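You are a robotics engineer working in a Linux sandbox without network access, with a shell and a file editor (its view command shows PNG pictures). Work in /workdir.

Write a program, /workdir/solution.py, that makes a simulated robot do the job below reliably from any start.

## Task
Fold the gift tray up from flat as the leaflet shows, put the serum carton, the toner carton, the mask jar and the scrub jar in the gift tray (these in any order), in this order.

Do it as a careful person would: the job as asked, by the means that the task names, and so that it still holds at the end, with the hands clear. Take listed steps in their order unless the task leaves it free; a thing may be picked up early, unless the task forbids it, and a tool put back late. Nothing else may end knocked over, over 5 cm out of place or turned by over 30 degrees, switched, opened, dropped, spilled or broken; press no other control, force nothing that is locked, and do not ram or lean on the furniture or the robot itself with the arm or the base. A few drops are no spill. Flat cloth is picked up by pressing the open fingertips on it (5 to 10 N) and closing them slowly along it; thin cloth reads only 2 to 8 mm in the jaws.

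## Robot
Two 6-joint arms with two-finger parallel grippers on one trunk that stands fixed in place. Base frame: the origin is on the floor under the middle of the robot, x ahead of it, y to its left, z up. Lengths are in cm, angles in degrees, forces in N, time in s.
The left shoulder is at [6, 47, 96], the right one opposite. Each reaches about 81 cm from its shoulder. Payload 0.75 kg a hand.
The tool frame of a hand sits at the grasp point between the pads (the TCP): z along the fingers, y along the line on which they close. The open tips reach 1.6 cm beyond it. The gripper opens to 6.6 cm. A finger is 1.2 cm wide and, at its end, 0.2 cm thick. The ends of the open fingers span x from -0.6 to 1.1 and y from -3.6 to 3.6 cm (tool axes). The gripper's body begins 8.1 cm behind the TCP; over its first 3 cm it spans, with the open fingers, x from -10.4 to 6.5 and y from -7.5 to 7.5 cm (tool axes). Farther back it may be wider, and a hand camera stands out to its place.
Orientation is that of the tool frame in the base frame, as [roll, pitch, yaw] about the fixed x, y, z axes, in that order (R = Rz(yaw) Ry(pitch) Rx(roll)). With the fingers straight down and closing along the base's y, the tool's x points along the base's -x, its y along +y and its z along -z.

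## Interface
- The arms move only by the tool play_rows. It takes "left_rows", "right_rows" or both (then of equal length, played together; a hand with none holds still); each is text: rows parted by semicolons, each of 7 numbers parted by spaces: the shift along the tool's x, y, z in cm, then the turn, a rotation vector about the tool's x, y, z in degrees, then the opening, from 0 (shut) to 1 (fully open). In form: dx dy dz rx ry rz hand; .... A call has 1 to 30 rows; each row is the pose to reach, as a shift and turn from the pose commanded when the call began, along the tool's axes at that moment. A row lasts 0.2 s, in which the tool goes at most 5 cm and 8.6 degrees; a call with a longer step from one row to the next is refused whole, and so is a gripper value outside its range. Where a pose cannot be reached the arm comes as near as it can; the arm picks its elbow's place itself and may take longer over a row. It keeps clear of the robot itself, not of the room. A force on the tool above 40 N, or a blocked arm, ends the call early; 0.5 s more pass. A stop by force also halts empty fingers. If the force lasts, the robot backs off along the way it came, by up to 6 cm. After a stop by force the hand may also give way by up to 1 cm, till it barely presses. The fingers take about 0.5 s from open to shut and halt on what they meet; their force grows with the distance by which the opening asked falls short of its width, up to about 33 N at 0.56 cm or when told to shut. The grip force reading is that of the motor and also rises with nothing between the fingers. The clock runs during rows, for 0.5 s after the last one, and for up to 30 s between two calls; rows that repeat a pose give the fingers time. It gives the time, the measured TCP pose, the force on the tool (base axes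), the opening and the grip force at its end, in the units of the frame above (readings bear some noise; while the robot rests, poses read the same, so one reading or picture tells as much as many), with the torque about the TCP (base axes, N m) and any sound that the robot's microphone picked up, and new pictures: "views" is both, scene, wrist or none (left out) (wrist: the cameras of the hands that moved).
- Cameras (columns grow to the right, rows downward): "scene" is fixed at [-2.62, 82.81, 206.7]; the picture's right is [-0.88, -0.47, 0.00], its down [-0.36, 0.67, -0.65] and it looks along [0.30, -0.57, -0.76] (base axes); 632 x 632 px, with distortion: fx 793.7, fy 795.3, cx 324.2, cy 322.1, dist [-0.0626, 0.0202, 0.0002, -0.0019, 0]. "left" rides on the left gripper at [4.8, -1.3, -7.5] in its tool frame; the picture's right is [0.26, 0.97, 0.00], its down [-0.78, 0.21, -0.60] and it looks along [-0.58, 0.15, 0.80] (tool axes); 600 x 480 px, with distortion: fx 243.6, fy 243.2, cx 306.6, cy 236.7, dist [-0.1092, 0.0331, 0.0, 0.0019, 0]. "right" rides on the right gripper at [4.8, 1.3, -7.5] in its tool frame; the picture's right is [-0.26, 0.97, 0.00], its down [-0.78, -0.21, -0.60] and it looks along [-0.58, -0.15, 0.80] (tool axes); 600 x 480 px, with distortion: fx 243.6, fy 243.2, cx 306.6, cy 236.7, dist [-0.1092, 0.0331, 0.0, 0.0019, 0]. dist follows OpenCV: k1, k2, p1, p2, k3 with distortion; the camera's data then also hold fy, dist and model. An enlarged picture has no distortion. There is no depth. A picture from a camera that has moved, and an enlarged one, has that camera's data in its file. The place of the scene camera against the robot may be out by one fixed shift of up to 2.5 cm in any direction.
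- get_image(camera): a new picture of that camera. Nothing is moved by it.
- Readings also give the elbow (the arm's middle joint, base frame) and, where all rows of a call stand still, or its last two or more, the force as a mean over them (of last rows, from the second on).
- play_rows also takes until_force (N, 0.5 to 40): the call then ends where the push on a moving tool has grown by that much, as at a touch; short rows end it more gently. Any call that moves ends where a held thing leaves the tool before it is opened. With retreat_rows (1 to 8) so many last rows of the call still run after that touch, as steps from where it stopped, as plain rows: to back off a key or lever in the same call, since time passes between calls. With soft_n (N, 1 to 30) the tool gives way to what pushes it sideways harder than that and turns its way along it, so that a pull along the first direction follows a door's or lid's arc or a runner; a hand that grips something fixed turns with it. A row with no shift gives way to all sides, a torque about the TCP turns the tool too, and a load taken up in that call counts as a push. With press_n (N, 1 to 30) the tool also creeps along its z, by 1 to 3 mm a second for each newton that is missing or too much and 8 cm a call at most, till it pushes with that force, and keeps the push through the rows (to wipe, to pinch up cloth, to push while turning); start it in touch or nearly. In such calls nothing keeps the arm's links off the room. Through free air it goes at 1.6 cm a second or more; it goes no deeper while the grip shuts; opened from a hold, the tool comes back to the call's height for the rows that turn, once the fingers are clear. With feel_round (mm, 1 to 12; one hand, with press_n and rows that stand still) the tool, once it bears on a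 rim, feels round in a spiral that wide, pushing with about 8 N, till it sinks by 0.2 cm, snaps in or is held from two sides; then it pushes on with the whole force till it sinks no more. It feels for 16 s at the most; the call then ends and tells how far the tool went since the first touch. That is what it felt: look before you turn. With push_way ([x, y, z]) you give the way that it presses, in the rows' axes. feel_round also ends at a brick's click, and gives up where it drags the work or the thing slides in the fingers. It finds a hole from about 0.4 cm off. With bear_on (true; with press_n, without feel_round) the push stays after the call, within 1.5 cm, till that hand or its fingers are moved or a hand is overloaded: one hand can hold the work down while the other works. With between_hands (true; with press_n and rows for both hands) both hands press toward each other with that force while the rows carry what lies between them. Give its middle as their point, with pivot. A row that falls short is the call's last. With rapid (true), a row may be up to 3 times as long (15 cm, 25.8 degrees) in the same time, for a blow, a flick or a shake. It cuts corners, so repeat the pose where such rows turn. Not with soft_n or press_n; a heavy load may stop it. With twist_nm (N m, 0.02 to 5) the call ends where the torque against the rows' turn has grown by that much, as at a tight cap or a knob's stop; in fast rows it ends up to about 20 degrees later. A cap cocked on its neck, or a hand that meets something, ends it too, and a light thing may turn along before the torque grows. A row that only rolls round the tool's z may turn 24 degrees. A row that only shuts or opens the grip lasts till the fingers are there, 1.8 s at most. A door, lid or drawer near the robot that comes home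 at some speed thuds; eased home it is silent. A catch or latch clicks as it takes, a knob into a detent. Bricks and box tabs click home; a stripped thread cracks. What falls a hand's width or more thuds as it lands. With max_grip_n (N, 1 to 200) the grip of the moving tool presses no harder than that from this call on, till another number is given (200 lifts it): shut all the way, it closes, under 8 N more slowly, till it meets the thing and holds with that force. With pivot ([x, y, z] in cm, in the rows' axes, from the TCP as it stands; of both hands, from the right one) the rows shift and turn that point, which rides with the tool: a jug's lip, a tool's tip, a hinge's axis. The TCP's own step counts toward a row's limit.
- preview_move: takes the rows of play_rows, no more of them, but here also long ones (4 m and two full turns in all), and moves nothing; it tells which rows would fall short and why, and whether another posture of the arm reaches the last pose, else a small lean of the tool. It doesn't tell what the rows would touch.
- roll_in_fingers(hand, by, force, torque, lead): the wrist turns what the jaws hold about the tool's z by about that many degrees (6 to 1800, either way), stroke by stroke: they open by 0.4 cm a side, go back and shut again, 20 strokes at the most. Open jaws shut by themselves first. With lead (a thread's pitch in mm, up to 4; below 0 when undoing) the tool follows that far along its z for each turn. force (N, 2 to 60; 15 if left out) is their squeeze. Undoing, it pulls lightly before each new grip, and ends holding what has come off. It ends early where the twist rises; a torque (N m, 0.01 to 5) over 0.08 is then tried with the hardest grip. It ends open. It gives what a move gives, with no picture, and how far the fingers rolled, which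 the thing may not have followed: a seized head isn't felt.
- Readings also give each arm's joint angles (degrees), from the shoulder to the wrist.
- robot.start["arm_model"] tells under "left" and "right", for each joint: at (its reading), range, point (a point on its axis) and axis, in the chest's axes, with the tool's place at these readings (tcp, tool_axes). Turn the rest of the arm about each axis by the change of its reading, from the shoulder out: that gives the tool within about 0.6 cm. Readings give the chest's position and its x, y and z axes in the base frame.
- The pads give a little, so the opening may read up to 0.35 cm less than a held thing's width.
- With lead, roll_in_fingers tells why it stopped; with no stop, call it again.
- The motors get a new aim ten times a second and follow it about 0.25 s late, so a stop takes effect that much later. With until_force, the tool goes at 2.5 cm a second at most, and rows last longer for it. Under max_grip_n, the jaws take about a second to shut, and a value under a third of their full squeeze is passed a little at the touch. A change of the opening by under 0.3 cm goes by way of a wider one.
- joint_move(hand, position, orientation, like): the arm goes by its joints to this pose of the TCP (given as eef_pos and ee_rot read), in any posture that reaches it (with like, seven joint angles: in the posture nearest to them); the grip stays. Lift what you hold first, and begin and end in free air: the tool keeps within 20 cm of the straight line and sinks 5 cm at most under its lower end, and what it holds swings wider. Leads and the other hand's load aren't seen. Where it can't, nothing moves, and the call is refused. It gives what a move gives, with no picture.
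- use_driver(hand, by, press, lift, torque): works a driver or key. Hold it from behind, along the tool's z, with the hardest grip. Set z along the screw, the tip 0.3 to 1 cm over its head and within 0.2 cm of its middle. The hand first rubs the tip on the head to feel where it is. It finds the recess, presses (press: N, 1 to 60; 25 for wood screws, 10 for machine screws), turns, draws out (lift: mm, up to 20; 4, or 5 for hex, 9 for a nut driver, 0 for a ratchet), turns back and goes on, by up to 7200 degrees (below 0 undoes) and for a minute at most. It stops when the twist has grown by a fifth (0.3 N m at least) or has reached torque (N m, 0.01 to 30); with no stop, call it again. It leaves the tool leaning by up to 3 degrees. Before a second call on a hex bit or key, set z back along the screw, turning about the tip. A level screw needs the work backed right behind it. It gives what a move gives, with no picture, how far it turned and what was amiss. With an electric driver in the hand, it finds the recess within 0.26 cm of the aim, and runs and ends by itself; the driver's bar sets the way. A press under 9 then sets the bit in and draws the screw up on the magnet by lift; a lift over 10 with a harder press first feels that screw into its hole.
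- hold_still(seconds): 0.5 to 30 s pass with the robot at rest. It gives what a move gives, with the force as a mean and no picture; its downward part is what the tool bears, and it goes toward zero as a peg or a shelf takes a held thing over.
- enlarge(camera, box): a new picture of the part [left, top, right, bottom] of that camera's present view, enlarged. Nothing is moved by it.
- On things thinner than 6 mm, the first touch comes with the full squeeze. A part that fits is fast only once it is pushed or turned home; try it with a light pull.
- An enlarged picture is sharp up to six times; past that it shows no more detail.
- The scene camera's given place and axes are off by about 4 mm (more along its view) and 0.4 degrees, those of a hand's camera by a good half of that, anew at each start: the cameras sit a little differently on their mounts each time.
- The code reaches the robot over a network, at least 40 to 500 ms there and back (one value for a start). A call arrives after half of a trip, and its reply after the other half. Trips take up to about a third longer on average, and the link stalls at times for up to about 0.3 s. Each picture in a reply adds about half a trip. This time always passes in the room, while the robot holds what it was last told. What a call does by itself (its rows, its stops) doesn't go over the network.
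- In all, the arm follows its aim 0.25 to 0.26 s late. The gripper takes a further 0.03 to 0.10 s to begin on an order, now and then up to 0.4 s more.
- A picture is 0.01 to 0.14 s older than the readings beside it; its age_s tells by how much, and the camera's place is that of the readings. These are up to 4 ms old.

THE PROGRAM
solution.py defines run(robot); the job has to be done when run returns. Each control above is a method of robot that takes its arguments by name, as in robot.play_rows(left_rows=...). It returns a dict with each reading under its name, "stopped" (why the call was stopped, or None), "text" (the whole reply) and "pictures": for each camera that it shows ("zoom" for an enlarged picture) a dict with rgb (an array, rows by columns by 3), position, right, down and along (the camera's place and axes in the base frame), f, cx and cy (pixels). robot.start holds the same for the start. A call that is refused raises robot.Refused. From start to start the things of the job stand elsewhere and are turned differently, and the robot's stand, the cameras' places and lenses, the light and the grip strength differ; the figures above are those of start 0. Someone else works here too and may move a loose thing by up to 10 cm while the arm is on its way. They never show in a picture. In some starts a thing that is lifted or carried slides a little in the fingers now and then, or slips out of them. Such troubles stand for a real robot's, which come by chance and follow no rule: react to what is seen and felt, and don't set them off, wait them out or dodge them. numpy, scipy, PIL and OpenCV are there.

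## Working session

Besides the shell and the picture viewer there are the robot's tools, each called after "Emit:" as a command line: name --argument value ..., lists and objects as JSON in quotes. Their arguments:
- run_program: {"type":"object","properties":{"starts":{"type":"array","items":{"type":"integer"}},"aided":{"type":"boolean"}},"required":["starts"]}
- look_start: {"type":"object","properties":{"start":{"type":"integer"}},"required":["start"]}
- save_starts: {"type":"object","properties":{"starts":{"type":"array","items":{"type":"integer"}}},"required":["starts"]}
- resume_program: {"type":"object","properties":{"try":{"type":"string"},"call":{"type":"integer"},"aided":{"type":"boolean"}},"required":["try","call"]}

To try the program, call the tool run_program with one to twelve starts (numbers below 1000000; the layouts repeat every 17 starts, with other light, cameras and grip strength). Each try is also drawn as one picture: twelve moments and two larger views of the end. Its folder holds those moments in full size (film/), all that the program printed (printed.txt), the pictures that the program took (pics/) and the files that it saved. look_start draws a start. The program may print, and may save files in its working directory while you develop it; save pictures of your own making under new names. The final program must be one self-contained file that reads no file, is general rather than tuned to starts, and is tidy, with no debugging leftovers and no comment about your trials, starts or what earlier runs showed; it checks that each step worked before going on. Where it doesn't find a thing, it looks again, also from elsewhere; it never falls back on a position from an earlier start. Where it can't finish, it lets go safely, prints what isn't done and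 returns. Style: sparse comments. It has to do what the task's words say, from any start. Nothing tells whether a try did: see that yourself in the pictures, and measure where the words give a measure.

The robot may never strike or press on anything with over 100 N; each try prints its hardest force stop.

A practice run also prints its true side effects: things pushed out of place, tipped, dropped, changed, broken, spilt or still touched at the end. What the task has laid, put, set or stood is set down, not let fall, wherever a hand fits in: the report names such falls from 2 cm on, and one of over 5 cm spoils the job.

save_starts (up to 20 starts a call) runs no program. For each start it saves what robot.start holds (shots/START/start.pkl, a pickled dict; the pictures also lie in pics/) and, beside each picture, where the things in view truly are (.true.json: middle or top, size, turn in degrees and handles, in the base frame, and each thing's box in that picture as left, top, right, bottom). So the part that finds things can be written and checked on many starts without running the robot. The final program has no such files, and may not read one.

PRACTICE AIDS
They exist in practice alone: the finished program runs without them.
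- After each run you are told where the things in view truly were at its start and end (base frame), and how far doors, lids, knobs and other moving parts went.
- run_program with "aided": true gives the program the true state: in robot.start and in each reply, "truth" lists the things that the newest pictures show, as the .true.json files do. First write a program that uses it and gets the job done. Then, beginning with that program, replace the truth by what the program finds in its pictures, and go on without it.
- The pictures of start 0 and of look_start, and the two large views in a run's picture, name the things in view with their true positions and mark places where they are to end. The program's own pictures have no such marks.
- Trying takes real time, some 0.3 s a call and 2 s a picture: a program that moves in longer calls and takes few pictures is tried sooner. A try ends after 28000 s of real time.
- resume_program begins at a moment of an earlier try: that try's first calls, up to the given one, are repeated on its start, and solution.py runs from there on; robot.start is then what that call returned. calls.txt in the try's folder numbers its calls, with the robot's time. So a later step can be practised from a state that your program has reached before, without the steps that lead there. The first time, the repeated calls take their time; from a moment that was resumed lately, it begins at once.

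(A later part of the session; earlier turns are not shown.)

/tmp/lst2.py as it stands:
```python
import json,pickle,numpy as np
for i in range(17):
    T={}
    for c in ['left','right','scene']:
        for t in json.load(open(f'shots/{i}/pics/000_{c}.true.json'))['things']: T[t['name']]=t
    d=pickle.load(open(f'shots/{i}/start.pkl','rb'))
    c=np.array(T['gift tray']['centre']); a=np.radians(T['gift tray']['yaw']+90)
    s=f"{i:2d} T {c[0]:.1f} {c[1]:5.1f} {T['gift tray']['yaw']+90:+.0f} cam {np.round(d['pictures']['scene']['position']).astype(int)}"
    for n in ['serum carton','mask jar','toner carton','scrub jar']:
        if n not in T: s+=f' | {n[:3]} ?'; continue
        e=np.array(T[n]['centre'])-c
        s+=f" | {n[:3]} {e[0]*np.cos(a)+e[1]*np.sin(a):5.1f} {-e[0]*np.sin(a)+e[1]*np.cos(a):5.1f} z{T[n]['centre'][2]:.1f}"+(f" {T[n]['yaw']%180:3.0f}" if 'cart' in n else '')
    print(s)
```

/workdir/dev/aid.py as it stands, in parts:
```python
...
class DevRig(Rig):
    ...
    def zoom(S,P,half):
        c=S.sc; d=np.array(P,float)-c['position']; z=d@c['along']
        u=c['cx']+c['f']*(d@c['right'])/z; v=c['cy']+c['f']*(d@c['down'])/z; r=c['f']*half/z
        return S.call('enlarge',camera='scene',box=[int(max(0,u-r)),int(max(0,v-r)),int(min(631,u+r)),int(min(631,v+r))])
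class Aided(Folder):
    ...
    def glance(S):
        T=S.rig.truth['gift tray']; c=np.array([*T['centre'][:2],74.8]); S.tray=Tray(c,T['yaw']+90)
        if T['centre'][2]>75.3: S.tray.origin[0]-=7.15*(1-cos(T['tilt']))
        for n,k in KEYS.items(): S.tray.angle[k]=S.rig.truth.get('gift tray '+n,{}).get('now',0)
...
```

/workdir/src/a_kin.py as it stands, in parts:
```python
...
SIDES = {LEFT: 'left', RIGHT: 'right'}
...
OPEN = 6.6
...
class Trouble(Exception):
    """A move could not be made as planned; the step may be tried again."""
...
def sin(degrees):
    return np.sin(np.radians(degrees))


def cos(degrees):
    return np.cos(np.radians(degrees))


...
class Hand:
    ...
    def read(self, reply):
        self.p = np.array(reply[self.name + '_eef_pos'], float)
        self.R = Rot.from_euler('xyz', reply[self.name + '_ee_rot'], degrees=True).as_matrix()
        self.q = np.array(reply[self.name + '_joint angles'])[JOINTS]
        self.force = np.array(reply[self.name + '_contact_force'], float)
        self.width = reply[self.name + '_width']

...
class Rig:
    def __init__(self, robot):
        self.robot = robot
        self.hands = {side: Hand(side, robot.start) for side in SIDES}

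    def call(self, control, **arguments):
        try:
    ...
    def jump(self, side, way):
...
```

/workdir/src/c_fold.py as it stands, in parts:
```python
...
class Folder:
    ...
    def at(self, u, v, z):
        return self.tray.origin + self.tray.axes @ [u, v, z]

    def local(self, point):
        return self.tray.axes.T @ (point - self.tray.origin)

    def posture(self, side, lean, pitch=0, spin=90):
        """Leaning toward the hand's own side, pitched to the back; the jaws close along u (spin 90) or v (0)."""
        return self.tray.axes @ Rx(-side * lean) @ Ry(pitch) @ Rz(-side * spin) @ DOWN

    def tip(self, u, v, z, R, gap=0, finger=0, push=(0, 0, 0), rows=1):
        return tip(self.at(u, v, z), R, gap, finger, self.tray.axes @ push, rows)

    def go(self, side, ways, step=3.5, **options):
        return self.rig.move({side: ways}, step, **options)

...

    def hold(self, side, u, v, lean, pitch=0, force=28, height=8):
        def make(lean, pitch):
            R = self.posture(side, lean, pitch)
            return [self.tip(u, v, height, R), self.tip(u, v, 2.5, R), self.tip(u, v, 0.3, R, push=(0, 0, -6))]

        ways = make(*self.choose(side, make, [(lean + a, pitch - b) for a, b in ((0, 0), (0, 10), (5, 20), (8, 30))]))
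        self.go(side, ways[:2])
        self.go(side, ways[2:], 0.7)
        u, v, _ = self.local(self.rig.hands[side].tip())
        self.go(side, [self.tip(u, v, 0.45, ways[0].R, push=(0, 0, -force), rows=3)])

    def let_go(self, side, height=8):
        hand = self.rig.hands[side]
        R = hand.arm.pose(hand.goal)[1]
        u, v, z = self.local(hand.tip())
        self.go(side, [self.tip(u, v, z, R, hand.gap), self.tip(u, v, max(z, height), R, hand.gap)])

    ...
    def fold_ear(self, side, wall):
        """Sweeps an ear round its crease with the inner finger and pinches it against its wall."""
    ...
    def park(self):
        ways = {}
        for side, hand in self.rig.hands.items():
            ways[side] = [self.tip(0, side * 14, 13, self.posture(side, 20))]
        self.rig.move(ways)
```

```bash
cd /workdir; ls runs | tail; cat runs/034_start16/printed.txt | cut -c1-220; cat dev/e13.py dev/e14.py dev/e6.py
```

```text
026_start2
027_start2
028_start16
029_start16
030_start16
031_start16
032_start16
033_start16
034_start16
034_start7
[3] hold r [9.7 2.7 1.9] e[-0.4 -0.3 -0.6] F[-8. -5.  1.] q5=48  T43.8,-9.3,1
[4] hold r [9.9 2.7 0.6] e[-0.3 -0.3  0.3] F[-13.  -9.  17.] q5=48  T43.9,-9.3,1
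[5] hold r [9.7 2.6 0.5] e[-0.3 -0.  -0. ] F[11. 15. 21.] q5=46  T43.9,-9.3,1
[6] raise_base l [-13.5   6.9   2. ][-7.   7.2  2.8] e[-0.3 -0.1 -0. ] F[ 0. -1.  2.] q5=34  T43.8,-9.3,1
[7] raise_base l [-13.7   7.2   0.2][-7.2  7.4  1. ] e[-0.4  0.1  0.4] F[-4.  7. 14.] q5=32  T43.8,-9.4,1
[8] raise_base l [-12.    7.3   0.2][-5.5  7.3  1.3] e[0.1 0.1 0.1] F[-15.   8.   7.] q5=33  T43.8,-9.4,1
[9] raise_base l [-11.6   7.2   3.8][-5.1  7.3  4.9] e[ 0.   0.1 -0.3] F[-9.  2. -3.] q5=37 bw=10 fw=2 T44.0,-9.5,1
[10] raise_base l [-6.8  7.1 13.3][-0.4  7.1 14.6] e[-0.2 -0.1 -0.1] F[-14.   7.   5.] q5=55 bw=41 fw=4 low=2 T45.8,-9.6,0
[11] raise_base l [-11.7   7.2   0.8][-5.3  7.7  2.4] e[-0.   0.2 -0. ] F[ 1. -0.  1.] q5=29 bw=10 low=2 row=2 T44.0,-9.7,0
[12] fold_front_wall l [-11.    7.1   0.6][-4.6  7.7  2.1] e[-0.1  0.1 -0. ] F[-4.  6.  3.] q5=30 bw=9 low=2 row=2 T44.0,-9.7,0
[13] let_go r [9.5 2.7 3.7] e[-0.1 -0.  -0.3] F[ 1. -0. -3.] q5=49 bw=12 T44.0,-9.7,0
[14] hold r [1.8 1.  2.4] e[-0.2  0.  -0.1] F[1. 1. 2.] q5=55 bw=12 T44.1,-9.7,0
[15] hold r [2.  0.8 0.8] e[-0.  -0.2  0.6] F[-7. -3. 18.] q5=54 bw=13 fw=10 T44.4,-9.6,-1
[16] hold r [1.8 0.7 0.6] e[-0.3  0.1  0.2] F[ 5. 16. 29.] q5=52 bw=13 fw=13 T44.4,-9.7,-1
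[17] fold_front_wall l [-5.9  6.8  3.6][0.4 7.2 5.5] e[-0.2 -0.3  0.3] F[-11.   5.   5.] q5=37 bw=13 fw=100 T44.4,-9.7,-1
[18] fold_front_wall l [-11.9   7.1   6.8][-5.5  7.7  8.4] e[-0.1  0.1 -0.2] F[ 0. -0. -3.] q5=36 bw=13 fw=49 T44.4,-9.7,-1
[19] crease l [-12.1   7.2   3. ] e[-0.1  0.2  0. ] F[ 0. -1.  1.] q5=31 bw=13 fw=49 T44.4,-9.7,-1
[20] crease l [-3.5  6.9  2.2] e[-0.1 -0.1 -0. ] F[-14.  -0.  20.] q5=39 bw=13 fw=151 lfe=-41 rfe=-41 T44.4,-9.8,-1
[21] crease l [-9.   7.2  7.8] e[ 0.   0.2 -0.2] F[ 5. -7. -2.] q5=39 bw=13 fw=82 lfe=-30 rfe=-30 T44.4,-9.8,-1
[22] let_go r [1.4 0.5 7.9] e[ 0.1 -0.1 -0.1] F[-0. -2. -3.] q5=60 bw=13 fw=82 lfe=-30 rfe=-30 T44.4,-9.8,-1
[23] park l [ 0.2 14.4 12.8] e[ 0.2  0.3 -0.2] F[-6.  6. -1.] q5=63 bw=13 fw=82 lfe=-30 rfe=-30 T44.4,-9.8,-1
[23] park r [  0.  -13.9  13. ] e[ 0.   0.1 -0. ] F[ 5.  2. -1.] q5=55 bw=13 fw=82 lfe=-30 rfe=-30 T44.4,-9.8,-1
[24] hold l [-2.3  0.   2.5] e[-0.3  0.  -0. ] F[ 0. -1.  2.] q5=32 bw=13 fw=82 lfe=-30 rfe=-30 T44.4,-9.8,-1
[25] hold l [-2.3  0.2  0.4] e[-0.2  0.2  0.1] F[-9. 12. 15.] q5=32 bw=13 fw=82 lfe=-30 rfe=-30 T44.4,-9.8,-1
[26] hold l [-2.5  0.7  0.4] e[-0.3  0.4 -0. ] F[  8. -15.  18.] q5=32 bw=13 fw=82 lfe=-30 rfe=-30 T44.4,-9.8,-1
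[27] fold_back_wall r [12.9 -6.   2.6][ 6.6 -6.6  4.2] e[-0.1 -0.   0.1] F[2. 0. 2.] q5=84 bw=13 fw=82 lfe=-30 rfe=-30 T44.4,-9.7,-1
[28] fold_back_wall r [11.7 -5.8  1.2][ 5.3 -6.4  2.9] e[-0.1  0.1  0.9] F[19.  3. -0.] q5=80 bw=21 fw=82 lfe=-30 rfe=-30 T44.3,-9.7,-2
[29] fold_back_wall r [ 5.4 -5.7  3.9][-0.9 -6.3  5.6] e[-0.3  0.3  0.5] F[12.  4.  2.] q5=70 bw=118 fw=82 lfe=-30 rfe=-30 T44.2,-9.6,-2
[30] fold_back_wall r [11.8 -6.2  6.8][ 5.4 -6.8  8.4] e[-0.  -0.2 -0.2] F[ 0.  0. -3.] q5=86 bw=58 fw=82 lfe=-30 rfe=-30 T44.2,-9.6,-2
[31] crease r [11.9 -5.9  2.8] e[-0.1  0.1 -0.2] F[-4. -1.  2.] q5=83 bw=58 fw=82 lfe=-30 rfe=-30 T44.2,-9.6,-2
[32] crease r [ 3.6 -6.   2.8] e[0.1 0.1 0.6] F[24. 13. 15.] q5=63 bw=149 fw=82 lfe=-30 rbe=-32 rfe=-30 T44.1,-9.6,-2
[33] crease r [ 8.9 -6.   7.9] e[-0.1  0.  -0.1] F[-1. -0. -4.] q5=80 bw=81 fw=82 lfe=-30 rbe=-28 rfe=-30 T44.1,-9.6,-2
[34] let_go l [-2.8  0.6  7.9] e[-0.1  0.  -0.1] F[-1.  1. -3.] q5=36 bw=81 fw=82 lfe=-30 rbe=-28 rfe=-30 T44.1,-9.6,-2
[35] park l [ 0.1 14.3 12.9] e[ 0.1  0.2 -0.1] F[ 1. -1. -3.] q5=64 bw=81 fw=82 lbe=-28 lfe=-30 rbe=-28 rfe=-30 T44.1,-9.6,-2
[35] park r [  0.1 -13.9  12.9] e[ 0.1  0.1 -0.1] F[ 6.  3. -2.] q5=54 bw=81 fw=82 lbe=-28 lfe=-30 rbe=-28 rfe=-30 T44.1,-9.6,-2
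[36] fold_ears r [ -0. -11.   9.] e[-0.  0. -0.] F[1. 0. 2.] q5=46 bw=81 fw=82 lbe=-28 lfe=-30 rbe=-28 rfe=-30 T44.1,-9.6,-2
[37] hold l [-0.3  7.1  2.4] e[-0.2  0.2 -0.1] F[ 1. -2.  2.] q5=52 bw=81 fw=82 lbe=-28 lfe=-30 rbe=-28 rfe=-30 T44.1,-9.6,-2
[38] hold l [-0.4  7.5  0.5] e[-0.4  0.5  0.2] F[-12.  16.  20.] q5=52 bw=81 fw=82 lbe=-28 lfe=-30 rbe=-28 rfe=-30 T44.1,-9.7,-2
[39] hold l [-0.5  7.8  0.5] e[-0.2  0.2  0. ] F[  6. -13.  10.] q5=50 bw=81 fw=82 lbe=-28 lfe=-30 rbe=-28 rfe=-30 T44.1,-9.6,-2
[40] fold_ear r [-10.3 -10.3   1.7] e[-0.   0.   0.1] F[1. 1. 2.] q5=27 bw=81 fw=82 lbe=-28 lfe=-30 rbe=-28 rfe=-30 T44.1,-9.6,-2
[41] fold_ear r [ -5.4 -15.4   1.6][-10.2 -15.4   1.7] e[-0.4 -0.2  0. ] F[-12.  -9.   9.] q5=30 bw=81 fw=93 lbe=-28 lfe=-30 rbe=-28 rfe=40 T44.3,-9.4,-1
[42] fold_ear r [-4.3 -8.1  1.6][-10.3  -8.1   1.6] e[ 0.1 -0.1 -0. ] F[-3. -5.  2.] q5=30 bw=81 fw=81 lbe=-29 lfe=-30 rbe=-28 rfe=170 T45.2,-8.9,3
[43] fold_ear r [-5.6 -8.1  2.1][-6.5 -8.1  2.1] e[ 1.1 -0.1  0.3] F[3. 2. 0.] q5=30 bw=81 fw=81 lbe=-28 lfe=-30 rbe=-28 rfe=172 T44.7,-9.0,1
[44] fold_ear r [-3.6 -6.9  7.9][-10.1  -6.9   7.9] e[ 0.1  0.1 -0.1] F[ 5.  3. -2.] q5=40 bw=81 fw=81 lbe=-28 lfe=-29 rbe=-28 rfe=98 T44.7,-9.0,1
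[45] fold_ear r [ 10.7 -10.5   2.1] e[ 0.3 -0.2  0.5] F[-0.  0.  4.] q5=53 bw=88 fw=81 lbe=-28 lfe=-29 rbe=-6 rfe=98 T44.7,-9.0,1
[46] fold_ear r [ 10.1 -15.4   1.6][  5.1 -15.3   1.6] e[ 0.2 -0.2  0. ] F[ 7.  2. -2.] q5=47 bw=90 fw=81 lbe=-28 lfe=-29 rbe=56 rfe=98 T44.7,-9.0,1
[47] fold_ear r [10.3 -8.2  1.5][ 4.3 -8.2  1.5] e[-0.1 -0.2 -0.1] F[-7. -4.  2.] q5=49 bw=81 fw=81 lbe=-28 lfe=-29 rbe=134 rfe=98 T44.7,-9.0,1
[48] fold_ear r [ 7.7 -8.3  1.7][ 7.  -8.3  1.7] e[ 0.2 -0.3 -0.1] F[ 9.  3. -3.] q5=49 bw=92 fw=81 lbe=-28 lfe=-30 rbe=172 rfe=98 T44.3,-9.0,-1
[49] fold_ear r [10.2 -7.   7.9][ 3.6 -7.   7.9] e[-0.   0.  -0.1] F[ 8.  3. -2.] q5=56 bw=81 fw=81 lbe=-28 lfe=-30 rbe=92 rfe=98 T44.3,-9.0,-1
[50] let_go l [-0.5  8.5  8.9] e[ 0.   0.  -0.1] F[-1. -2. -2.] q5=58 bw=81 fw=81 lbe=-27 lfe=-30 rbe=92 rfe=98 T44.3,-9.0,-1
[51] park l [ 0.  14.1 13. ] e[0.  0.1 0. ] F[ 6. -7. -1.] q5=64 bw=81 fw=81 lbe=-27 lfe=-30 rbe=92 rfe=98 T44.3,-9.0,-1
[51] park r [ -0.1 -13.7  12.9] e[-0.1  0.3 -0.1] F[ 5.  4. -2.] q5=54 bw=81 fw=81 lbe=-27 lfe=-30 rbe=92 rfe=98 T44.3,-9.0,-1
[52] fold_ears l [-0.  11.1  9.1] e[-0.   0.1  0.1] F[ 1. -0.  2.] q5=55 bw=81 fw=81 lbe=-27 lfe=-30 rbe=92 rfe=98 T44.3,-9.0,-1
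[53] hold r [-0.3 -6.8  2.4] e[-0.3  0.2 -0.1] F[2. 1. 2.] q5=39 bw=81 fw=81 lbe=-27 lfe=-30 rbe=92 rfe=98 T44.3,-9.0,-1
[54] hold r [-0.5 -7.2  0.5] e[-0.5 -0.2  0.2] F[-6. -6. 20.] q5=38 bw=81 fw=82 lbe=-27 lfe=-30 rbe=92 rfe=98 T44.3,-9.0,-1
[55] hold r [-0.5 -7.2  0.5] e[-0.1  0.   0. ] F[ 7.  9. 11.] q5=36 bw=81 fw=82 lbe=-27 lfe=-30 rbe=92 rfe=98 T44.3,-9.0,-1
[56] fold_ear l [-10.6  10.3   1.6] e[-0.2 -0.  -0. ] F[ 0. -1.  2.] q5=38 bw=81 fw=82 lbe=-27 lfe=-30 rbe=92 rfe=98 T44.3,-9.0,-1
[57] fold_ear l [-10.1  15.2   1.6][-5.2 15.1  1.6] e[-0.3 -0.  -0. ] F[-6.  5.  2.] q5=38 bw=81 fw=92 lbe=-27 lfe=54 rbe=92 rfe=97 T44.3,-9.1,-1
[58] fold_ear l [-10.2   8.3   1.5][-4.1  8.3  1.5] e[ 0.3  0.3 -0.1] F[-4.  6.  1.] q5=44 bw=81 fw=82 lbe=-27 lfe=147 rbe=92 rfe=97 T44.3,-9.1,-1
   >> stopped in row 8 (left hand): the held thing left the tool; the commanded pose is now the measured one
[59] fold_ear l [-7.4  8.1  1.7][-6.4  8.1  1.7] e[-0.1  0.  -0. ] F[-1.  1.  1.] q5=45 bw=81 fw=84 lbe=-27 lfe=172 rbe=92 rfe=97 T44.3,-9.1,-1
Traceback (most recent call last):
  File "solution.py", line 496, in run
    S.park(); S.glance(); S.fold_ears(s)
                          ~~~~~~~~~~~^^^
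  File "solution.py", line 436, in fold_ears
    self.fold_ear(side, wall)
    ~~~~~~~~~~~~~^^^^^^^^^^^^
  File "solution.py", line 429, in fold_ear
    self.go(side, ways[10:13], 1)
    ~~~~~~~^^^^^^^^^^^^^^^^^^^^^^
  File "solution.py", line 276, in go
    return self.rig.move({side: ways}, step, **options)
           ~~~~~~~~~~~~~^^^^^^^^^^^^^^^^^^^^^^^^^^^^^^^
  File "solution.py", line 471, in move
    try: return Rig.move(S,ways,step,**o)
                ~~~~~~~~^^^^^^^^^^^^^^^^^
  File "solution.py", line 243, in move
    raise Trouble(reply['stopped'] or 'out of reach')
<run_path>.Trouble: stopped in row 8 (left hand): the held thing left the tool; the commanded pose is now the measured one
def run(robot):
    S=X(robot); g=S.g; W=S.W
    p,s,d=1,-1,1
    w=np.radians(74); R=S.ori(p,30,-10); side=-d*p
    def at(v,m,z=1.8,gr=1,sd=side): return tip(W(d*(7.15+3*np.cos(w)-m),p*v,z),R,sd,gr)
    S.go(p,[at(8.5,3.4),at(7.5,2.8)],step=1,tag='e140')
    pin=lambda gr,z=1.8,rows=1: tip(W(d*7.0,p*7.5,z),R,0,gr,rows=rows)
    S.go(p,[pin(0.6),pin(0.2,rows=3),pin(0.1,rows=2),pin(0.1,rows=2)],step=1,tag='pinch'); print(S.H(p).width)
    S.go(p,[at(7.5,2.8,1.8),at(7,3.5,2),at(5,3.5,4),at(5,3.5,9)],step=1,tag='release')
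    S.go(p,[tip(W(0,p*12,12),S.ori(p,25,0))])
    S.lift(s,10)
    S.go(s,[tip(W(0,s*12,12),S.ori(s,25,0))]); g.zoom(W(0,0,3),22)
    p,s=-1,1
    S.frame()
    g.jump(NAME[s],W(0,s*10,13),S.ori(s,35,0)); g.jump(NAME[p],W(0,p*22,13),S.ori(p,8,0,0))
    S.go(s,[tip(W(0,s*4,9),S.ori(s,35,0))]); S.hold(s,0,s*4,S.ori(s,35,0)); S.frame()
    HP=S.H(p); R=S.ori(p,8,0,0); F=7
    def out(v,z,push=(0,0),R=R): return tip(W(0,p*v,z),R,p,1,push=S.Y@[0,p*push[0],push[1]])
    S.go(p,[out(24.3,3)]); S.go(p,[out(24.3,-0.2,(0,-3))],step=0.8); z0=tipof(HP,p)[2]-74.8
    S.go(p,[out(23.3,z0,(-3,-3)),out(23.3,z0,(-F,-3))],step=1,tag='push')
    def arc(a,F):
        b=np.radians(a); return out(12.6+10.7*np.cos(b),z0+10.7*np.sin(b),(-F*np.cos(b),1.5-F*np.sin(b)))
    S.go(p,[arc(a,F) for a in range(3,22,3)],step=0.6,tag='l21')
    S.go(p,[arc(a,F-2) for a in range(25,61,5)],step=1,tag='l60'); g.zoom(W(0,p*14,3),14)
    S.go(p,[arc(a,2) for a in (50,40,30)]+[out(26,4.5),out(26,9)],tag='free'); g.zoom(W(0,p*14,3),14)
def run(robot):
    S=X(robot); g=S.g; W=S.W
    p,s=-1,1
    HP=S.H(p)
    g.jump(NAME[p],W(0,p*28,8),S.ori(p,25,0,0))
    def inn(v,z,lean,gap,push=(0,0),rows=1): return tip(W(0,p*v,z),S.ori(p,lean,0,0),-p,gap/6.6,push=S.Y@[0,p*push[0],push[1]],rows=rows)
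    def go(ws,tag,step=1): S.go(p,ws,step=step,tag=tag); print('      tips',S.loc(tipof(HP,-p)),S.loc(tipof(HP,p)))
    go([inn(24.5,3,30,0),inn(24.5,0.1,30,0)],'down')
    go([inn(21.5,0.1,30,0)],'under',0.6)
    go([inn(20,2.5,32,0),inn(18,5,38,0)],'up45')
    go([inn(15.5,7,45,0),inn(12.9,7.8,45,2)],'up90')
    go([inn(11,7.8,45,4,(-2,0))],'a'); g.zoom(W(0,p*12,3),14)
    go([inn(9.8,7.4,45,4.5,(-3,-1))],'b')
    go([inn(9,6.5,38,5,(-3,-3))],'c'); g.zoom(W(0,p*12,3),14)
    go([inn(8.5,5.5,28,5.2,(-2,-4))],'d')
    go([inn(8.4,4.5,18,5,(-1,-4))],'e'); g.zoom(W(0,p*12,3),14)
    go([inn(8.8,3.3,10,4.5,(0,-4))],'f')
    go([inn(9.8,2.3,4,3.3,(0,-3))],'g'); g.zoom(W(0,p*12,3),14)
    go([inn(11,1.8,0,2,(0,-2),2)],'h')
    go([inn(11.6,1.8,0,1,(0,-1),3)],'i'); g.zoom(W(0,p*12,3),14)
    go([inn(10.5,1.8,0,3.6,rows=3),inn(10.5,9,0,3.6)],'off'); g.zoom(W(0,p*12,3),14)
def run(robot):
    g=Rig(robot)
    def frame():
        T=g.truth['gift tray']; return np.array([*T['centre'][:2],74.8]),Rz(T['yaw']+90)
    c,Y=frame()
    W=lambda u,v,z: c+Y@np.array([u,v,z])
    RR=Y@Rx(20)@Ry(-15)@Rz(90)@DOWN; RL=Y@Rx(-20)@Ry(-15)@Rz(-90)@DOWN
    g.jump('left',W(8,24,14),RL); g.jump('right',W(8,-24,14),RR)
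    def both(u,z,**k): g.move(left=[at(W(u,21,z),RL)],right=[at(W(u,-21,z),RR)],**k)
    both(8.2,2); both(8.2,0,step=0.6,tag='down'); both(-1.0,0,step=1,tag='pull'); both(0,5)
    c,Y=frame()
    RB=Y@Rx(-15)@Ry(-40)@Rz(-90)@DOWN
    B=lambda u,z,R=RB: at(W(u,9,z),R,0,0)
    RH=Y@Rx(35)@Rz(90)@DOWN
    g.move(right=[at(W(0,-12,6),RH),at(W(0,-8,2),RH)],left=[at(W(0,18,8),RL),B(-13.5,3)]); g.move(left=[B(-13.5,-0.9)],step=0.6,tag='low')
    g.move(left=[B(-11,-0.9)],step=0.5,tag='under')
    for z in (0.3,1,1.5):
        g.move(left=[B(-11,z)],step=0.5,tag='up'); print(g.truth['gift tray front wall'])
    g.zoom(W(-8,0,1),16)
    g.move(left=[B(-11,0.3)],step=0.5,tag='up')
    g.move(right=[at(W(0,-8,-0.3),RH)],step=0.6,tag='press')
    for a in (30,45,60,75,90,105,120,135,150,165):
        b=np.radians(a)
        h=min(2.8,4*np.sin(b))
        g.move(left=[B(-7.15-h/np.tan(b)-0.3,h)],step=1); s=g.ang()
        if a%45==0: g.zoom(W(-8,0,1),16)
        g.move(left=[B(-11.0,0.3)],step=1); print(a,s,'|',g.ang())
    robot.hold_still(seconds=10); g.move(left=[B(-11.3,0.6)],tag='later')
    robot.hold_still(seconds=30); g.move(left=[B(-11.3,0.6)],tag='later')
```

```bash
cd /workdir; cat runs/034_start7/printed.txt | cut -c1-200 | tail -40; cat runs/034_start16/calls.txt | cut -c1-100 | tail -8; python3 /tmp/lst2.py
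```

```text
[34] let_go l [-3.   0.4  7.9] e[-0.1 -0.  -0.1] F[-0.  1. -3.] q5=24 bw=78 lbe=-20 rbe=-20 T39.4,-2.4,-3
[35] park l [-0.  14.  12.9] e[-0.  -0.  -0.1] F[-1. -0. -3.] q5=54 bw=78 lbe=-20 rbe=-20 T39.4,-2.4,-3
[35] park r [  0.  -13.9  13. ] e[ 0.   0.1 -0. ] F[ 6.  4. -2.] q5=49 bw=78 lbe=-20 rbe=-20 T39.4,-2.4,-3
[36] fold_ears r [  0.1 -10.9   9.1] e[0.1 0.1 0.1] F[2. 1. 2.] q5=41 bw=78 lbe=-20 rbe=-20 T39.4,-2.4,-3
[37] hold l [0.  7.1 2.4] e[ 0.1  0.1 -0.1] F[ 2. -0.  2.] q5=40 bw=78 lbe=-20 rbe=-20 T39.4,-2.4,-3
[38] hold l [-0.3  7.6  0.1] e[-0.3  0.6 -0.2] F[-4.  5. 12.] q5=38 bw=78 lbe=-20 rbe=-20 T39.4,-2.4,-3
[39] hold l [-0.6  8.1  0.1] e[-0.2  0.5 -0.4] F[  6. -10.   9.] q5=37 bw=78 lbe=-20 rbe=-20 T39.4,-2.4,-3
[40] fold_ear r [-10.3 -10.2   1.6] e[-0.   0.1  0. ] F[0. 1. 2.] q5=23 bw=78 lbe=-20 rbe=-20 T39.4,-2.4,-3
[41] fold_ear r [ -4.9 -15.2   1.6][ -9.9 -15.2   1.6] e[-0. -0. -0.] F[-3. -3.  0.] q5=24 bw=78 lbe=-20 rbe=-20 T39.4,-2.4,-3
[42] fold_ear r [-4.4 -8.   1.5][-10.4  -8.    1.5] e[ 0.   0.  -0.1] F[-4. -5.  2.] q5=28 bw=78 lbe=-20 rbe=-20 T39.4,-2.3,-3
[43] fold_ear r [-6.7 -8.   1.7][-7.5 -8.   1.7] e[ 0.1  0.  -0.1] F[-1. -1. -2.] q5=28 bw=78 lbe=-20 rbe=-20 T39.4,-2.3,-3
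[44] fold_ear r [-3.7 -7.   8. ][-10.3  -7.    8. ] e[-0.1  0.   0. ] F[ 4.  5. -2.] q5=38 bw=78 lbe=-20 rbe=-20 T39.3,-2.3,-3
[45] fold_ear r [ 10.2 -10.5   1.4] e[-0.1 -0.2 -0.2] F[-1. -1.  2.] q5=48 bw=78 lbe=-20 rbe=-20 T39.3,-2.3,-3
[46] fold_ear r [ 10.2 -15.4   1.7][  5.2 -15.3   1.7] e[ 0.3 -0.2  0.1] F[ 7.  3. -4.] q5=41 bw=89 lbe=-20 rbe=46 T39.3,-2.3,-3
[47] fold_ear r [10.3 -8.2  1.4][ 4.2 -8.2  1.4] e[-0.1 -0.2 -0.2] F[-6. -5.  2.] q5=45 bw=78 lbe=-20 rbe=145 T39.3,-2.3,-3
   >> stopped in row 8 (right hand): the held thing left the tool; the commanded pose is now the measured one
[48] fold_ear r [ 7.4 -8.1  1.6][ 6.4 -8.1  1.6] e[-0.  -0.  -0.1] F[-2. -0.  2.] q5=44 bw=82 lbe=-20 rbe=172 T39.3,-2.3,-3
Traceback (most recent call last):
  File "solution.py", line 496, in run
    S.park(); S.glance(); S.fold_ears(s)
                          ~~~~~~~~~~~^^^
  File "solution.py", line 436, in fold_ears
    self.fold_ear(side, wall)
    ~~~~~~~~~~~~~^^^^^^^^^^^^
  File "solution.py", line 429, in fold_ear
    self.go(side, ways[10:13], 1)
    ~~~~~~~^^^^^^^^^^^^^^^^^^^^^^
  File "solution.py", line 276, in go
    return self.rig.move({side: ways}, step, **options)
           ~~~~~~~~~~~~~^^^^^^^^^^^^^^^^^^^^^^^^^^^^^^^
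  File "solution.py", line 471, in move
    try: return Rig.move(S,ways,step,**o)
                ~~~~~~~~^^^^^^^^^^^^^^^^^
  File "solution.py", line 243, in move
    raise Trouble(reply['stopped'] or 'out of reach')
<run_path>.Trouble: stopped in row 8 (right hand): the held thing left the tool; the commanded pose is now the measured one
52 116.5 s play_rows
53 118.3 s play_rows
54 119.8 s play_rows
55 121.1 s play_rows
56 123.0 s play_rows
57 125.9 s play_rows
58 128.8 s play_rows
59 132.8 s play_rows
 0 T 51.9   1.5 +0 cam [ -3  83 207] | ser   6.7  27.1 z76.5 174 | mas   5.7  34.3 z76.8 | ton  15.0 -32.4 z76.5 141 | scr -10.3 -24.7 z76.8
 1 T 45.1   3.4 +1 cam [ 17 -67 140] | ser  14.0  32.9 z76.5 134 | mas   2.3  37.7 z76.4 | ton  13.9 -31.5 z76.5 104 | scr -11.4 -25.3 z76.8
 2 T 50.0   5.8 +0 cam [ 22 -92 170] | ser  14.5  30.5 z76.5 155 | mas   2.9  36.8 z76.6 | ton  12.3 -34.2 z76.5 155 | scr -11.5 -35.5 z76.8
 3 T 50.0  -3.4 -1 cam [ 19 -87 184] | ser  16.6  23.5 z76.5  68 | mas  -9.5  32.4 z76.8 | ton  12.0 -29.2 z76.5 122 | scr -12.1 -29.4 z76.8
 4 T 39.2   6.1 +2 cam [ 19 -68 145] | ser  -9.0  35.8 z76.5  84 | mas  17.4  20.0 z76.8 | ton  -8.4 -33.6 z76.5  68 | scr  18.1 -10.5 z76.8
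 5 T 39.6  -3.1 -1 cam [ 24 -77 136] | ser   0.4  37.7 z76.2 177 | mas  12.7  26.0 z76.8 | ton  16.8  -9.5 z76.5  96 | scr   4.4 -31.7 z76.8
 6 T 46.1  -2.9 +2 cam [ 25 -75 138] | ser  10.8  27.7 z76.5  85 | mas  -1.4  27.1 z76.8 | ton  16.4 -14.4 z76.5  83 | scr   3.4 -35.0 z76.8
 7 T 38.6  -2.1 +0 cam [ 12 -47 164] | ser  -5.6  37.7 z76.3  27 | mas   9.6  34.9 z76.8 | ton   9.1 -36.4 z76.5 137 | scr  13.9 -22.8 z76.8
 8 T 39.5   7.0 +0 cam [-18 -76 222] | ser  14.7  37.7 z76.2 179 | mas   2.2  29.9 z76.8 | ton  18.0 -25.8 z76.5  60 | scr  17.8 -10.8 z76.8
 9 T 40.9 -10.8 +2 cam [  11 -116  154] | ser   9.7  34.4 z76.5  82 | mas -12.4  23.0 z76.8 | ton  16.3  -2.9 z76.5  77 | scr -14.0 -32.0 z76.8
10 T 39.9   2.4 -1 cam [-30 -69 223] | ser  -8.4  38.1 z76.3 158 | mas   9.0  41.2 z76.0 | ton  17.7 -21.4 z76.5 108 | scr  18.0  -5.0 z76.8
11 T 40.8  -5.7 +2 cam [ 23 -77 136] | ser  17.9  19.0 z76.5  62 | mas  -8.6  37.0 z76.5 | ton  13.9 -26.2 z76.5 173 | scr   3.0 -28.4 z76.8
12 T 39.4   7.7 +1 cam [ 21 -63 150] | ser  18.2  30.0 z76.5  66 | mas  15.8  16.8 z76.8 | ton  13.9 -32.4 z76.5   9 | scr  -8.1 -36.9 z76.6
13 T 39.0  -5.0 +1 cam [ 15  58 162] | ser   4.9  36.9 z76.4 145 | mas  -8.2  41.5 z76.0 | ton  18.5   3.5 z76.5 132 | scr  -8.0 -26.9 z76.8
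14 T 45.8  -4.2 +2 cam [ 14 -53 163] | ser  15.4  31.4 z76.5  41 | mas   3.4  30.4 z76.8 | ton  14.6 -30.3 z76.5 122 | scr -11.6 -30.3 z76.8
15 T 46.1   6.9 -1 cam [ 27 -14 177] | ser   1.6  37.6 z76.4  86 | mas  17.1  22.1 z76.8 | ton   4.3 -30.2 z76.5 117 | scr  16.5 -20.2 z76.8
16 T 43.8  -9.3 +1 cam [ 26 -11 182] | ser  -1.8  42.2 z75.7   3 | mas -11.5  30.7 z76.8 | ton  16.7 -21.5 z76.5  92 | scr  16.6 -31.9 z76.8
```

```bash
cd /workdir; head -36 runs/034_start7/printed.txt | cut -c1-200; ls runs/034_start7 runs/034_start7/film
```

```text
[3] hold r [9.8 0.9 1.9] e[-0.4 -0.2 -0.6] F[-8. -6.  2.] q5=43  T38.6,-2.1,0
[4] hold r [9.8 0.8 0.2] e[-0.3 -0.2 -0.1] F[-10.  -8.  14.] q5=42  T38.6,-2.1,0
[5] hold r [9.5 0.4 0.3] e[-0.4 -0.3 -0.2] F[12. 16. 18.] q5=41  T38.6,-2.1,0
[6] raise_base l [-13.4   5.1   2.1][-6.9  5.5  3. ] e[-0.2  0.   0.1] F[ 1. -2.  2.] q5=24  T38.6,-2.1,0
[7] raise_base l [-13.5   5.3  -0.1][-7.   5.5  0.8] e[-0.3  0.1  0.1] F[-2.  4. 10.] q5=21  T38.6,-2.1,0
[8] raise_base l [-12.5   5.1  -0.1][-6.   5.1  0.9] e[-0.4 -0.2  0.1] F[-14.   8.  10.] q5=22  T38.6,-2.2,0
[9] raise_base l [-12.1   5.    3.6][-5.6  5.1  4.7] e[-0.4 -0.2 -0.2] F[-10.   0.  -4.] q5=27 bw=10 fw=2 T38.7,-2.2,0
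[10] raise_base l [-6.7  5.  13.5][-0.2  5.  14.7] e[-0.1 -0.3  0.3] F[-11.   3.   4.] q5=45 bw=43 fw=4 T40.7,-2.3,0
[11] raise_base l [-11.7   4.9   0.9][-5.3  5.5  2.5] e[-0.  -0.2  0.1] F[ 0. -2.  2.] q5=19 bw=10 low=2 row=2 T38.8,-2.4,0
[12] fold_front_wall l [-11.4   5.    0.6][-5.   5.5  2.1] e[-0.5 -0.1 -0.1] F[-5.  6.  4.] q5=20 bw=9 low=2 row=2 T38.8,-2.4,0
[13] let_go r [9.6 0.4 4.1] e[0.1 0.  0.1] F[ 4.  3. -4.] q5=42 bw=13 T39.2,-2.4,0
[14] hold r [ 1.9 -1.   2.2] e[-0.1 -0.1 -0.3] F[-1. -1.  2.] q5=49 bw=13 T39.2,-2.4,0
[15] hold r [ 2.1 -1.4  0.2] e[ 0.1 -0.4 -0.1] F[-9. -7. 15.] q5=48 bw=13 fw=8 T39.6,-2.3,-2
[16] hold r [ 2.  -2.1  0. ] e[-0.2 -0.5 -0.4] F[ 5. 15. 23.] q5=46 bw=13 fw=5 T39.6,-2.4,-2
[17] fold_front_wall l [-4.1  6.1  3.3][2.2 6.6 5.1] e[ 1.6  1.  -0.1] F[-4.  5.  1.] q5=25 bw=13 T39.7,-2.5,-2
[18] fold_front_wall l [-12.    4.9   6.8][-5.6  5.5  8.4] e[-0.2 -0.2 -0.2] F[-1.  0. -4.] q5=28 bw=13 T39.7,-2.5,-2
[19] crease l [-12.2   4.9   3.2] e[-0.2 -0.2  0.2] F[ 0. -1.  3.] q5=22 bw=13 T39.7,-2.5,-2
[20] crease l [-1.3  8.3  0.2] e[ 2.3  3.  -2. ] F[-2.  1.  4.] q5=26 bw=13 T39.7,-2.5,-2
[21] crease l [-9.   5.2  7.9] e[ 0.1  0.1 -0.1] F[ 2. -2. -3.] q5=31 bw=13 T39.7,-2.6,-2
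[22] let_go r [ 1.2 -2.1  7.9] e[ 0.1  0.  -0.1] F[-1. -0. -3.] q5=54 bw=13 T39.7,-2.6,-2
[23] park l [ 0.  14.3 13. ] e[ 0.1  0.3 -0. ] F[-4.  3. -0.] q5=54 bw=13 T39.7,-2.6,-2
[23] park r [  0.2 -13.8  12.9] e[ 0.2  0.2 -0.1] F[ 5.  3. -2.] q5=50 bw=13 T39.7,-2.6,-2
[24] hold l [-2.3 -0.2  2.5] e[-0.3 -0.2  0. ] F[ 1. -1.  2.] q5=20 bw=13 T39.7,-2.6,-2
[25] hold l [-2.5  0.   0.1] e[-0.4  0.  -0.2] F[-3.  4.  9.] q5=18 bw=13 T39.7,-2.6,-2
[26] hold l [-2.8  0.5  0. ] e[-0.3  0.4 -0.4] F[  8. -12.  14.] q5=18 bw=13 T39.6,-2.5,-2
[27] fold_back_wall r [13.  -6.1  2. ][ 6.6 -6.7  3.7] e[-0.  -0.1 -0.4] F[-1. -1.  3.] q5=77 bw=13 T39.6,-2.5,-2
[28] fold_back_wall r [11.2 -5.7  0.9][ 4.9 -6.2  2.7] e[-0.4  0.3  0.7] F[17.  4. -2.] q5=73 bw=26 T39.6,-2.5,-3
[29] fold_back_wall r [ 5.3 -5.6  3.5][-1.1 -6.2  5.2] e[-0.5  0.4  0.2] F[11.  6. -1.] q5=64 bw=114 T39.5,-2.5,-3
[30] fold_back_wall r [11.9 -6.1  6.9][ 5.6 -6.7  8.5] e[ 0.1 -0.1 -0.1] F[-0.  0. -3.] q5=79 bw=56 T39.5,-2.5,-3
[31] crease r [12.1 -6.2  3. ] e[ 0.1 -0.2  0. ] F[1. 1. 1.] q5=75 bw=56 T39.4,-2.5,-3
[32] crease r [ 3.1 -6.   2.4] e[-0.4  0.1  0.3] F[19. 10. 16.] q5=59 bw=148 lbe=-29 rbe=-29 T39.4,-2.5,-3
[33] crease r [ 9.  -6.   7.8] e[-0.  -0.  -0.2] F[ 0.  0. -4.] q5=74 bw=78 lbe=-20 rbe=-20 T39.4,-2.4,-3
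[34] let_go l [-3.   0.4  7.9] e[-0.1 -0.  -0.1] F[-0.  1. -3.] q5=24 bw=78 lbe=-20 rbe=-20 T39.4,-2.4,-3
[35] park l [-0.  14.  12.9] e[-0.  -0.  -0.1] F[-1. -0. -3.] q5=54 bw=78 lbe=-20 rbe=-20 T39.4,-2.4,-3
[35] park r [  0.  -13.9  13. ] e[ 0.   0.1 -0. ] F[ 6.  4. -2.] q5=49 bw=78 lbe=-20 rbe=-20 T39.4,-2.4,-3
[36] fold_ears r [  0.1 -10.9   9.1] e[0.1 0.1 0.1] F[2. 1. 2.] q5=41 bw=78 lbe=-20 rbe=-20 T39.4,-2.4,-3
runs/034_start7:
calls.txt
film
film.png
pics
printed.txt
solution.py

runs/034_start7/film:
00_0s.png
01_12s.png
02_18s.png
03_31s.png
04_43s.png
05_54s.png
06_59s.png
07_70s.png
08_81s.png
09_94s.png
10_101s.png
11_108s.png
```

```bash
cd /workdir; python3 - <<'E'
import re
s=open('src/a_kin.py').read()
s=s.replace("""                raise Trouble(reply['stopped'] or 'out of reach')
""","""                if 'held thing left' in (reply['stopped'] or '') and not self.carrying:
                    break
                raise Trouble(reply['stopped'] or 'out of reach')
""")
s=s.replace("""        self.hands = {side: Hand(side, robot.start) for side in SIDES}
""","""        self.hands = {side: Hand(side, robot.start) for side in SIDES}
        self.carrying = False
""")
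open('src/a_kin.py','w').write(s)
s=open('src/c_fold.py').read()
s=s.replace("def hold(self, side, u, v, lean, pitch=0, force=28, height=8):","def hold(self, side, u, v, lean, pitch=0, force=28, height=8, spin=90):")
s=s.replace("""            R = self.posture(side, lean, pitch)
            return [self.tip(u, v, height, R)""","""            R = self.posture(side, lean, pitch, spin)
            return [self.tip(u, v, height, R)""")
open('src/c_fold.py','w').write(s)
E
cat > dev/e18.py <<'E'
def run(robot):
    S=Aided(robot); L=S.rig.hands[1]; Rr=S.rig.hands[-1]
    R=S.posture(1,20)
    S.go(1,[S.tip(-4.4,8,1.6,R,6,1),S.tip(-3.6,7,2,R,OPEN,1),S.tip(-3.6,5.5,4,R,OPEN,1),S.tip(-3.6,7,8,R,OPEN,1)],1.2)
    S.rig.jump(-1,S.tip(0,-7,7,S.posture(-1,25))); S.hold(-1,0,-7,25,force=18)
    S.fold_ear(1,1); S.let_go(-1,9); S.park(); S.glance()
    side=-1
    S.rig.jump(-side,S.tip(0,-side*6,12,S.posture(-side,15,0,0))); S.rig.jump(side,S.tip(0,side*22,12,S.posture(side,10,0,0),OPEN))
    S.hold(-side,0,-side*2,15,spin=0); S.glance()
    def way(v,z,lean,gap,push=(0,0),rows=1): return S.tip(0,side*v,z,S.posture(side,lean,0,0),gap,side,(0,-side*push[0],push[1]),rows)
    S.go(side,[way(24.3,7,10,OPEN),way(24.3,2.5,10,OPEN)]); S.go(side,[way(24.3,-0.2,10,OPEN,(0,-3))],0.8)
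    floor=S.local(S.rig.hands[side].tip(side))[2]
    S.go(side,[way(23.15,floor,10,OPEN,(3,-3)),way(23.15,floor,10,OPEN,(7,-3))],1)
    def arc(a,F,below=0,gap=OPEN,lean=10,up=1.5): return way(17.7+5.45*cos(a)-below*np.tan(np.radians(lean)),floor+5.45*sin(a)-below,lean,gap,(F*cos(a)+3*sin(a),up-F*sin(a)*0))
    S.go(side,[arc(a,7) for a in range(4,25,4)],0.5)
    S.go(side,[arc(a,5,(a-24)/30,np.interp(a,[30,70],[OPEN,4]),up=0) for a in range(30,73,6)],0.7)
    def on(a,r,gap,F=3,lean=15,rows=1): return way(17.85+r*cos(a)+0.2*sin(a),0.5+r*sin(a)-0.2*cos(a),lean,gap,(F*sin(a),F*cos(a)),rows)
    S.go(side,[on(90,3.5,3),on(105,3.5,2.5),on(120,3.5,2)],0.7)
    S.go(side,[on(135,3.4,1),on(150,3.2,0),on(165,3,0,5),on(178,3,0,8,rows=3)],0.7); S.rig.zoom(S.at(0,side*14,2),12)
    S.go(side,[on(a,3.5,0,0) for a in (150,120,90,70)]+[way(21,8,20,0)],1.2); S.rig.zoom(S.at(0,side*14,2),12)
E
./mk2 dev/e18.py
```

```text
(no output)
```

Emit:
resume_program --try "034_start16" --call 59 --aided true

```text
start 16: the program crashed; ended at 182 s after 24 calls; force stops 1, the hardest at 40 N; side effects: gift tray is still touched; gift tray right inner is still touched; picture: runs/035_start16/film.png
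truly, at the start (base frame, cm): gift tray middle [43.8, -9.3, 74.9], turned -89.0 degrees; serum carton middle [41.3, 32.9, 75.7], turned -177.0 degrees; gift tray inside top [44.2, -9.3, 75.1], turned -89.0 degrees; toner carton middle [60.9, -30.5, 76.5], turned -88.0 degrees; mask jar middle [31.8, 21.2, 76.8], turned 28.0 degrees; scrub jar middle [61.0, -40.9, 76.8], turned 49.0 degrees; gift tray left front ear middle [34.1, 6.0, 74.9], turned to 0.0 degrees (shut 90.0, open 0.0); gift tray left inner wall middle [43.6, 11.6, 74.9], turned to 0.0 degrees (shut 90.0, open 0.0); gift tray left wall top middle [43.6, 8.7, 74.9], turned to 0.0 degrees (shut 90.0, open 0.0); gift tray left outer wall middle [43.7, 5.9, 74.9], turned to 0.0 degrees (shut 90.0, open 0.0); gift tray front wall middle [34.1, -9.4, 74.9], turned to 0.0 degrees (shut 90.0, open 0.0); gift tray right front ear middle [34.4, -24.8, 74.9], turned to 0.0 degrees (shut 90.0, open 0.0); gift tray left back ear middle [53.3, 6.2, 74.9], turned to 0.0 degrees (shut 90.0, open 0.0); gift tray right outer wall middle [44.0, -24.4, 74.9], turned to 0.0 degrees (shut 90.0, open 0.0); blue work board middle [45.8, -9.3, 74.4], turned -89.0 degrees; gift tray right wall top middle [44.0, -27.3, 74.9], turned to 0.0 degrees (shut 90.0, open 0.0)
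truly, at the end (base frame, cm): gift tray middle [43.7, -8.8, 74.9], turned -91.0 degrees; serum carton middle [41.3, 32.9, 75.7], turned -177.0 degrees; gift tray inside top [44.1, -8.8, 75.1], turned -91.0 degrees; toner carton middle [60.8, -30.6, 76.5], turned -88.0 degrees; mask jar middle [31.8, 21.1, 76.8], turned 28.0 degrees; scrub jar middle [60.9, -41.0, 76.8], turned 49.0 degrees; gift tray right inner wall middle [43.3, -25.7, 77.0], turned to 122.4 degrees (shut 90.0, open 0.0); gift tray right outer wall middle [43.4, -24.0, 74.9], turned to -0.1 degrees (shut 90.0, open 0.0); gift tray right wall top middle [43.3, -26.8, 75.0], turned to 4.4 degrees (shut 90.0, open 0.0); blue work board middle [45.8, -9.3, 74.4], turned -89.0 degrees; gift tray right front ear middle [39.1, -20.7, 77.8], turned to 94.9 degrees (shut 90.0, open 0.0); gift tray right back ear middle [48.1, -21.1, 78.1], turned to 90.5 degrees (shut 90.0, open 0.0); gift tray front wall middle [36.2, -8.7, 77.5], turned to 81.5 degrees (shut 90.0, open 0.0); gift tray back wall middle [51.5, -9.0, 77.4], turned to 75.4 degrees (shut 90.0, open 0.0); gift tray left front ear middle [39.5, 2.9, 77.8], turned to 100.7 degrees (shut 90.0, open 0.0); gift tray left back ear middle [48.6, 3.2, 78.1], turned to 92.9 degrees (shut 90.0, open 0.0)
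truly, parts that move: gift tray left front ear turns from 90 (shut) to 0 (open) degrees: 0 at the start, -44.9 to 172 on the way, 100.7 at the end; gift tray left inner wall turns from 90 (shut) to 0 (open) degrees: 0 at the start, 0 to 0 on the way, -0 at the end; gift tray left wall top turns from 90 (shut) to 0 (open) degrees: 0 at the start, 0 to 0 on the way, -0 at the end; gift tray left outer wall turns from 90 (shut) to 0 (open) degrees: 0 at the start, 0 to 2 on the way, 0.1 at the end; gift tray front wall turns from 90 (shut) to 0 (open) degrees: 0 at the start, 0 to 152.2 on the way, 81.5 at the end; gift tray right front ear turns from 90 (shut) to 0 (open) degrees: 0 at the start, -44.9 to 172 on the way, 94.9 at the end; gift tray left back ear turns from 90 (shut) to 0 (open) degrees: 0 at the start, -23.6 to 172 on the way, 92.9 at the end; gift tray right outer wall turns from 90 (shut) to 0 (open) degrees: 0 at the start, -0.1 to 8.7 on the way, -0.1 at the end
0.3  0.3  0. ] F[-7. 11. 14.] q5=40 bw=75 fw=82 lbe=93 lfe=101 rbe=91 rfe=95 T43.9,-9.3,-2
[17] hold l [-0.7  2.7  0.3] e[-0.3  0.4 -0.2] F[ 12. -15.  15.] q5=40 bw=75 fw=82 lbe=93 lfe=101 rbe=91 rfe=95 T43.9,-9.3,-2
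[18] run r [  0.2 -24.3   2.6][  0.2 -17.9   3.7] e[ 0.2 -0.   0.1] F[ 0. -1.  1.] q5=42 bw=75 fw=82 lbe=93 lfe=101 rbe=91 rfe=95 T43.9,-9.3,-2
[19] run r [  0.  -24.3   0. ][  0.  -17.9   1.2] e[ 0.  -0.   0.2] F[-3. -2. 13.] q5=38 bw=75 fw=82 lbe=93 lfe=101 rbe=91 rfe=95 T43.8,-9.2,-2
[20] run r [ -0.1 -23.    0.1][  0.2 -16.6   1.4] e[0.  0.1 0.1] F[ -5. -14.   7.] q5=39 bw=75 fw=82 lbe=93 lfe=101 rbe=90 rfe=95 T43.8,-9.1,-1
[21] run r [ -0.2 -22.4   2.2][  0.4 -16.    3.6] e[0.1 0.1 0.1] F[ -3. -15.  -1.] q5=42 bw=75 fw=82 lbe=93 lfe=101 rbe=90 rfe=95 riw=12 rwt=12 T43.7,-8.9,-1
[22] run r [ -0.2 -18.3   3.8][ -0.1 -14.3   4.7] e[-0.1  0.8  0.3] F[-7. -8.  2.] q5=44 bw=75 fw=82 lbe=93 lfe=101 rbe=90 rfe=95 riw=58 row=6 rwt=18 T43.7,-8.9,-1
[23] run r [ -0.1 -16.1   3.6][ -0.1 -14.1   4.2] e[-0.1  0.1 -0. ] F[-6. -7.  3.] q5=42 bw=75 fw=82 lbe=93 lfe=101 rbe=90 rfe=95 riw=101 row=9 rwt=19 T43.7,-8.9,-1
   >> stopped in row 8 (right hand): the force on the tool passed its limit at 40 N (the readings are from after the stop); the commanded pose is now the measured one
[24] run r [ -0.1 -16.2   2.8][ -0.1 -14.8   3.2] e[ 0.  0. -0.] F[-2. -2.  7.] q5=42 bw=75 fw=82 lbe=93 lfe=101 rbe=90 rfe=95 riw=122 rwt=4 T43.7,-8.8,-1
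Traceback (most recent call last):
  File "solution.py", line 511, in run
    S.go(side,[on(135,3.4,1),on(150,3.2,0),on(165,3,0,5),on(178,3,0,8,rows=3)],0.7); S.rig.zoom(S.at(0,side*14,2),12)
    ~~~~^^^^^^^^^^^^^^^^^^^^^^^^^^^^^^^^^^^^^^^^^^^^^^^^^^^^^^^^^^^^^^^^^^^^^^^^^^^
  File "solution.py", line 279, in go
    return self.rig.move({side: ways}, step, **options)
           ~~~~~~~~~~~~~^^^^^^^^^^^^^^^^^^^^^^^^^^^^^^^
  File "solution.py", line 474, in move
    try: return Rig.move(S,ways,step,**o)
                ~~~~~~~~^^^^^^^^^^^^^^^^^
  File "solution.py", line 246, in move
    raise Trouble(reply['stopped'] or 'out of reach')
<run_path>.Trouble: stopped in row 8 (right hand): the force on the tool passed its limit at 40 N (the readings are from after the stop); the commanded pose is now the measured one
```

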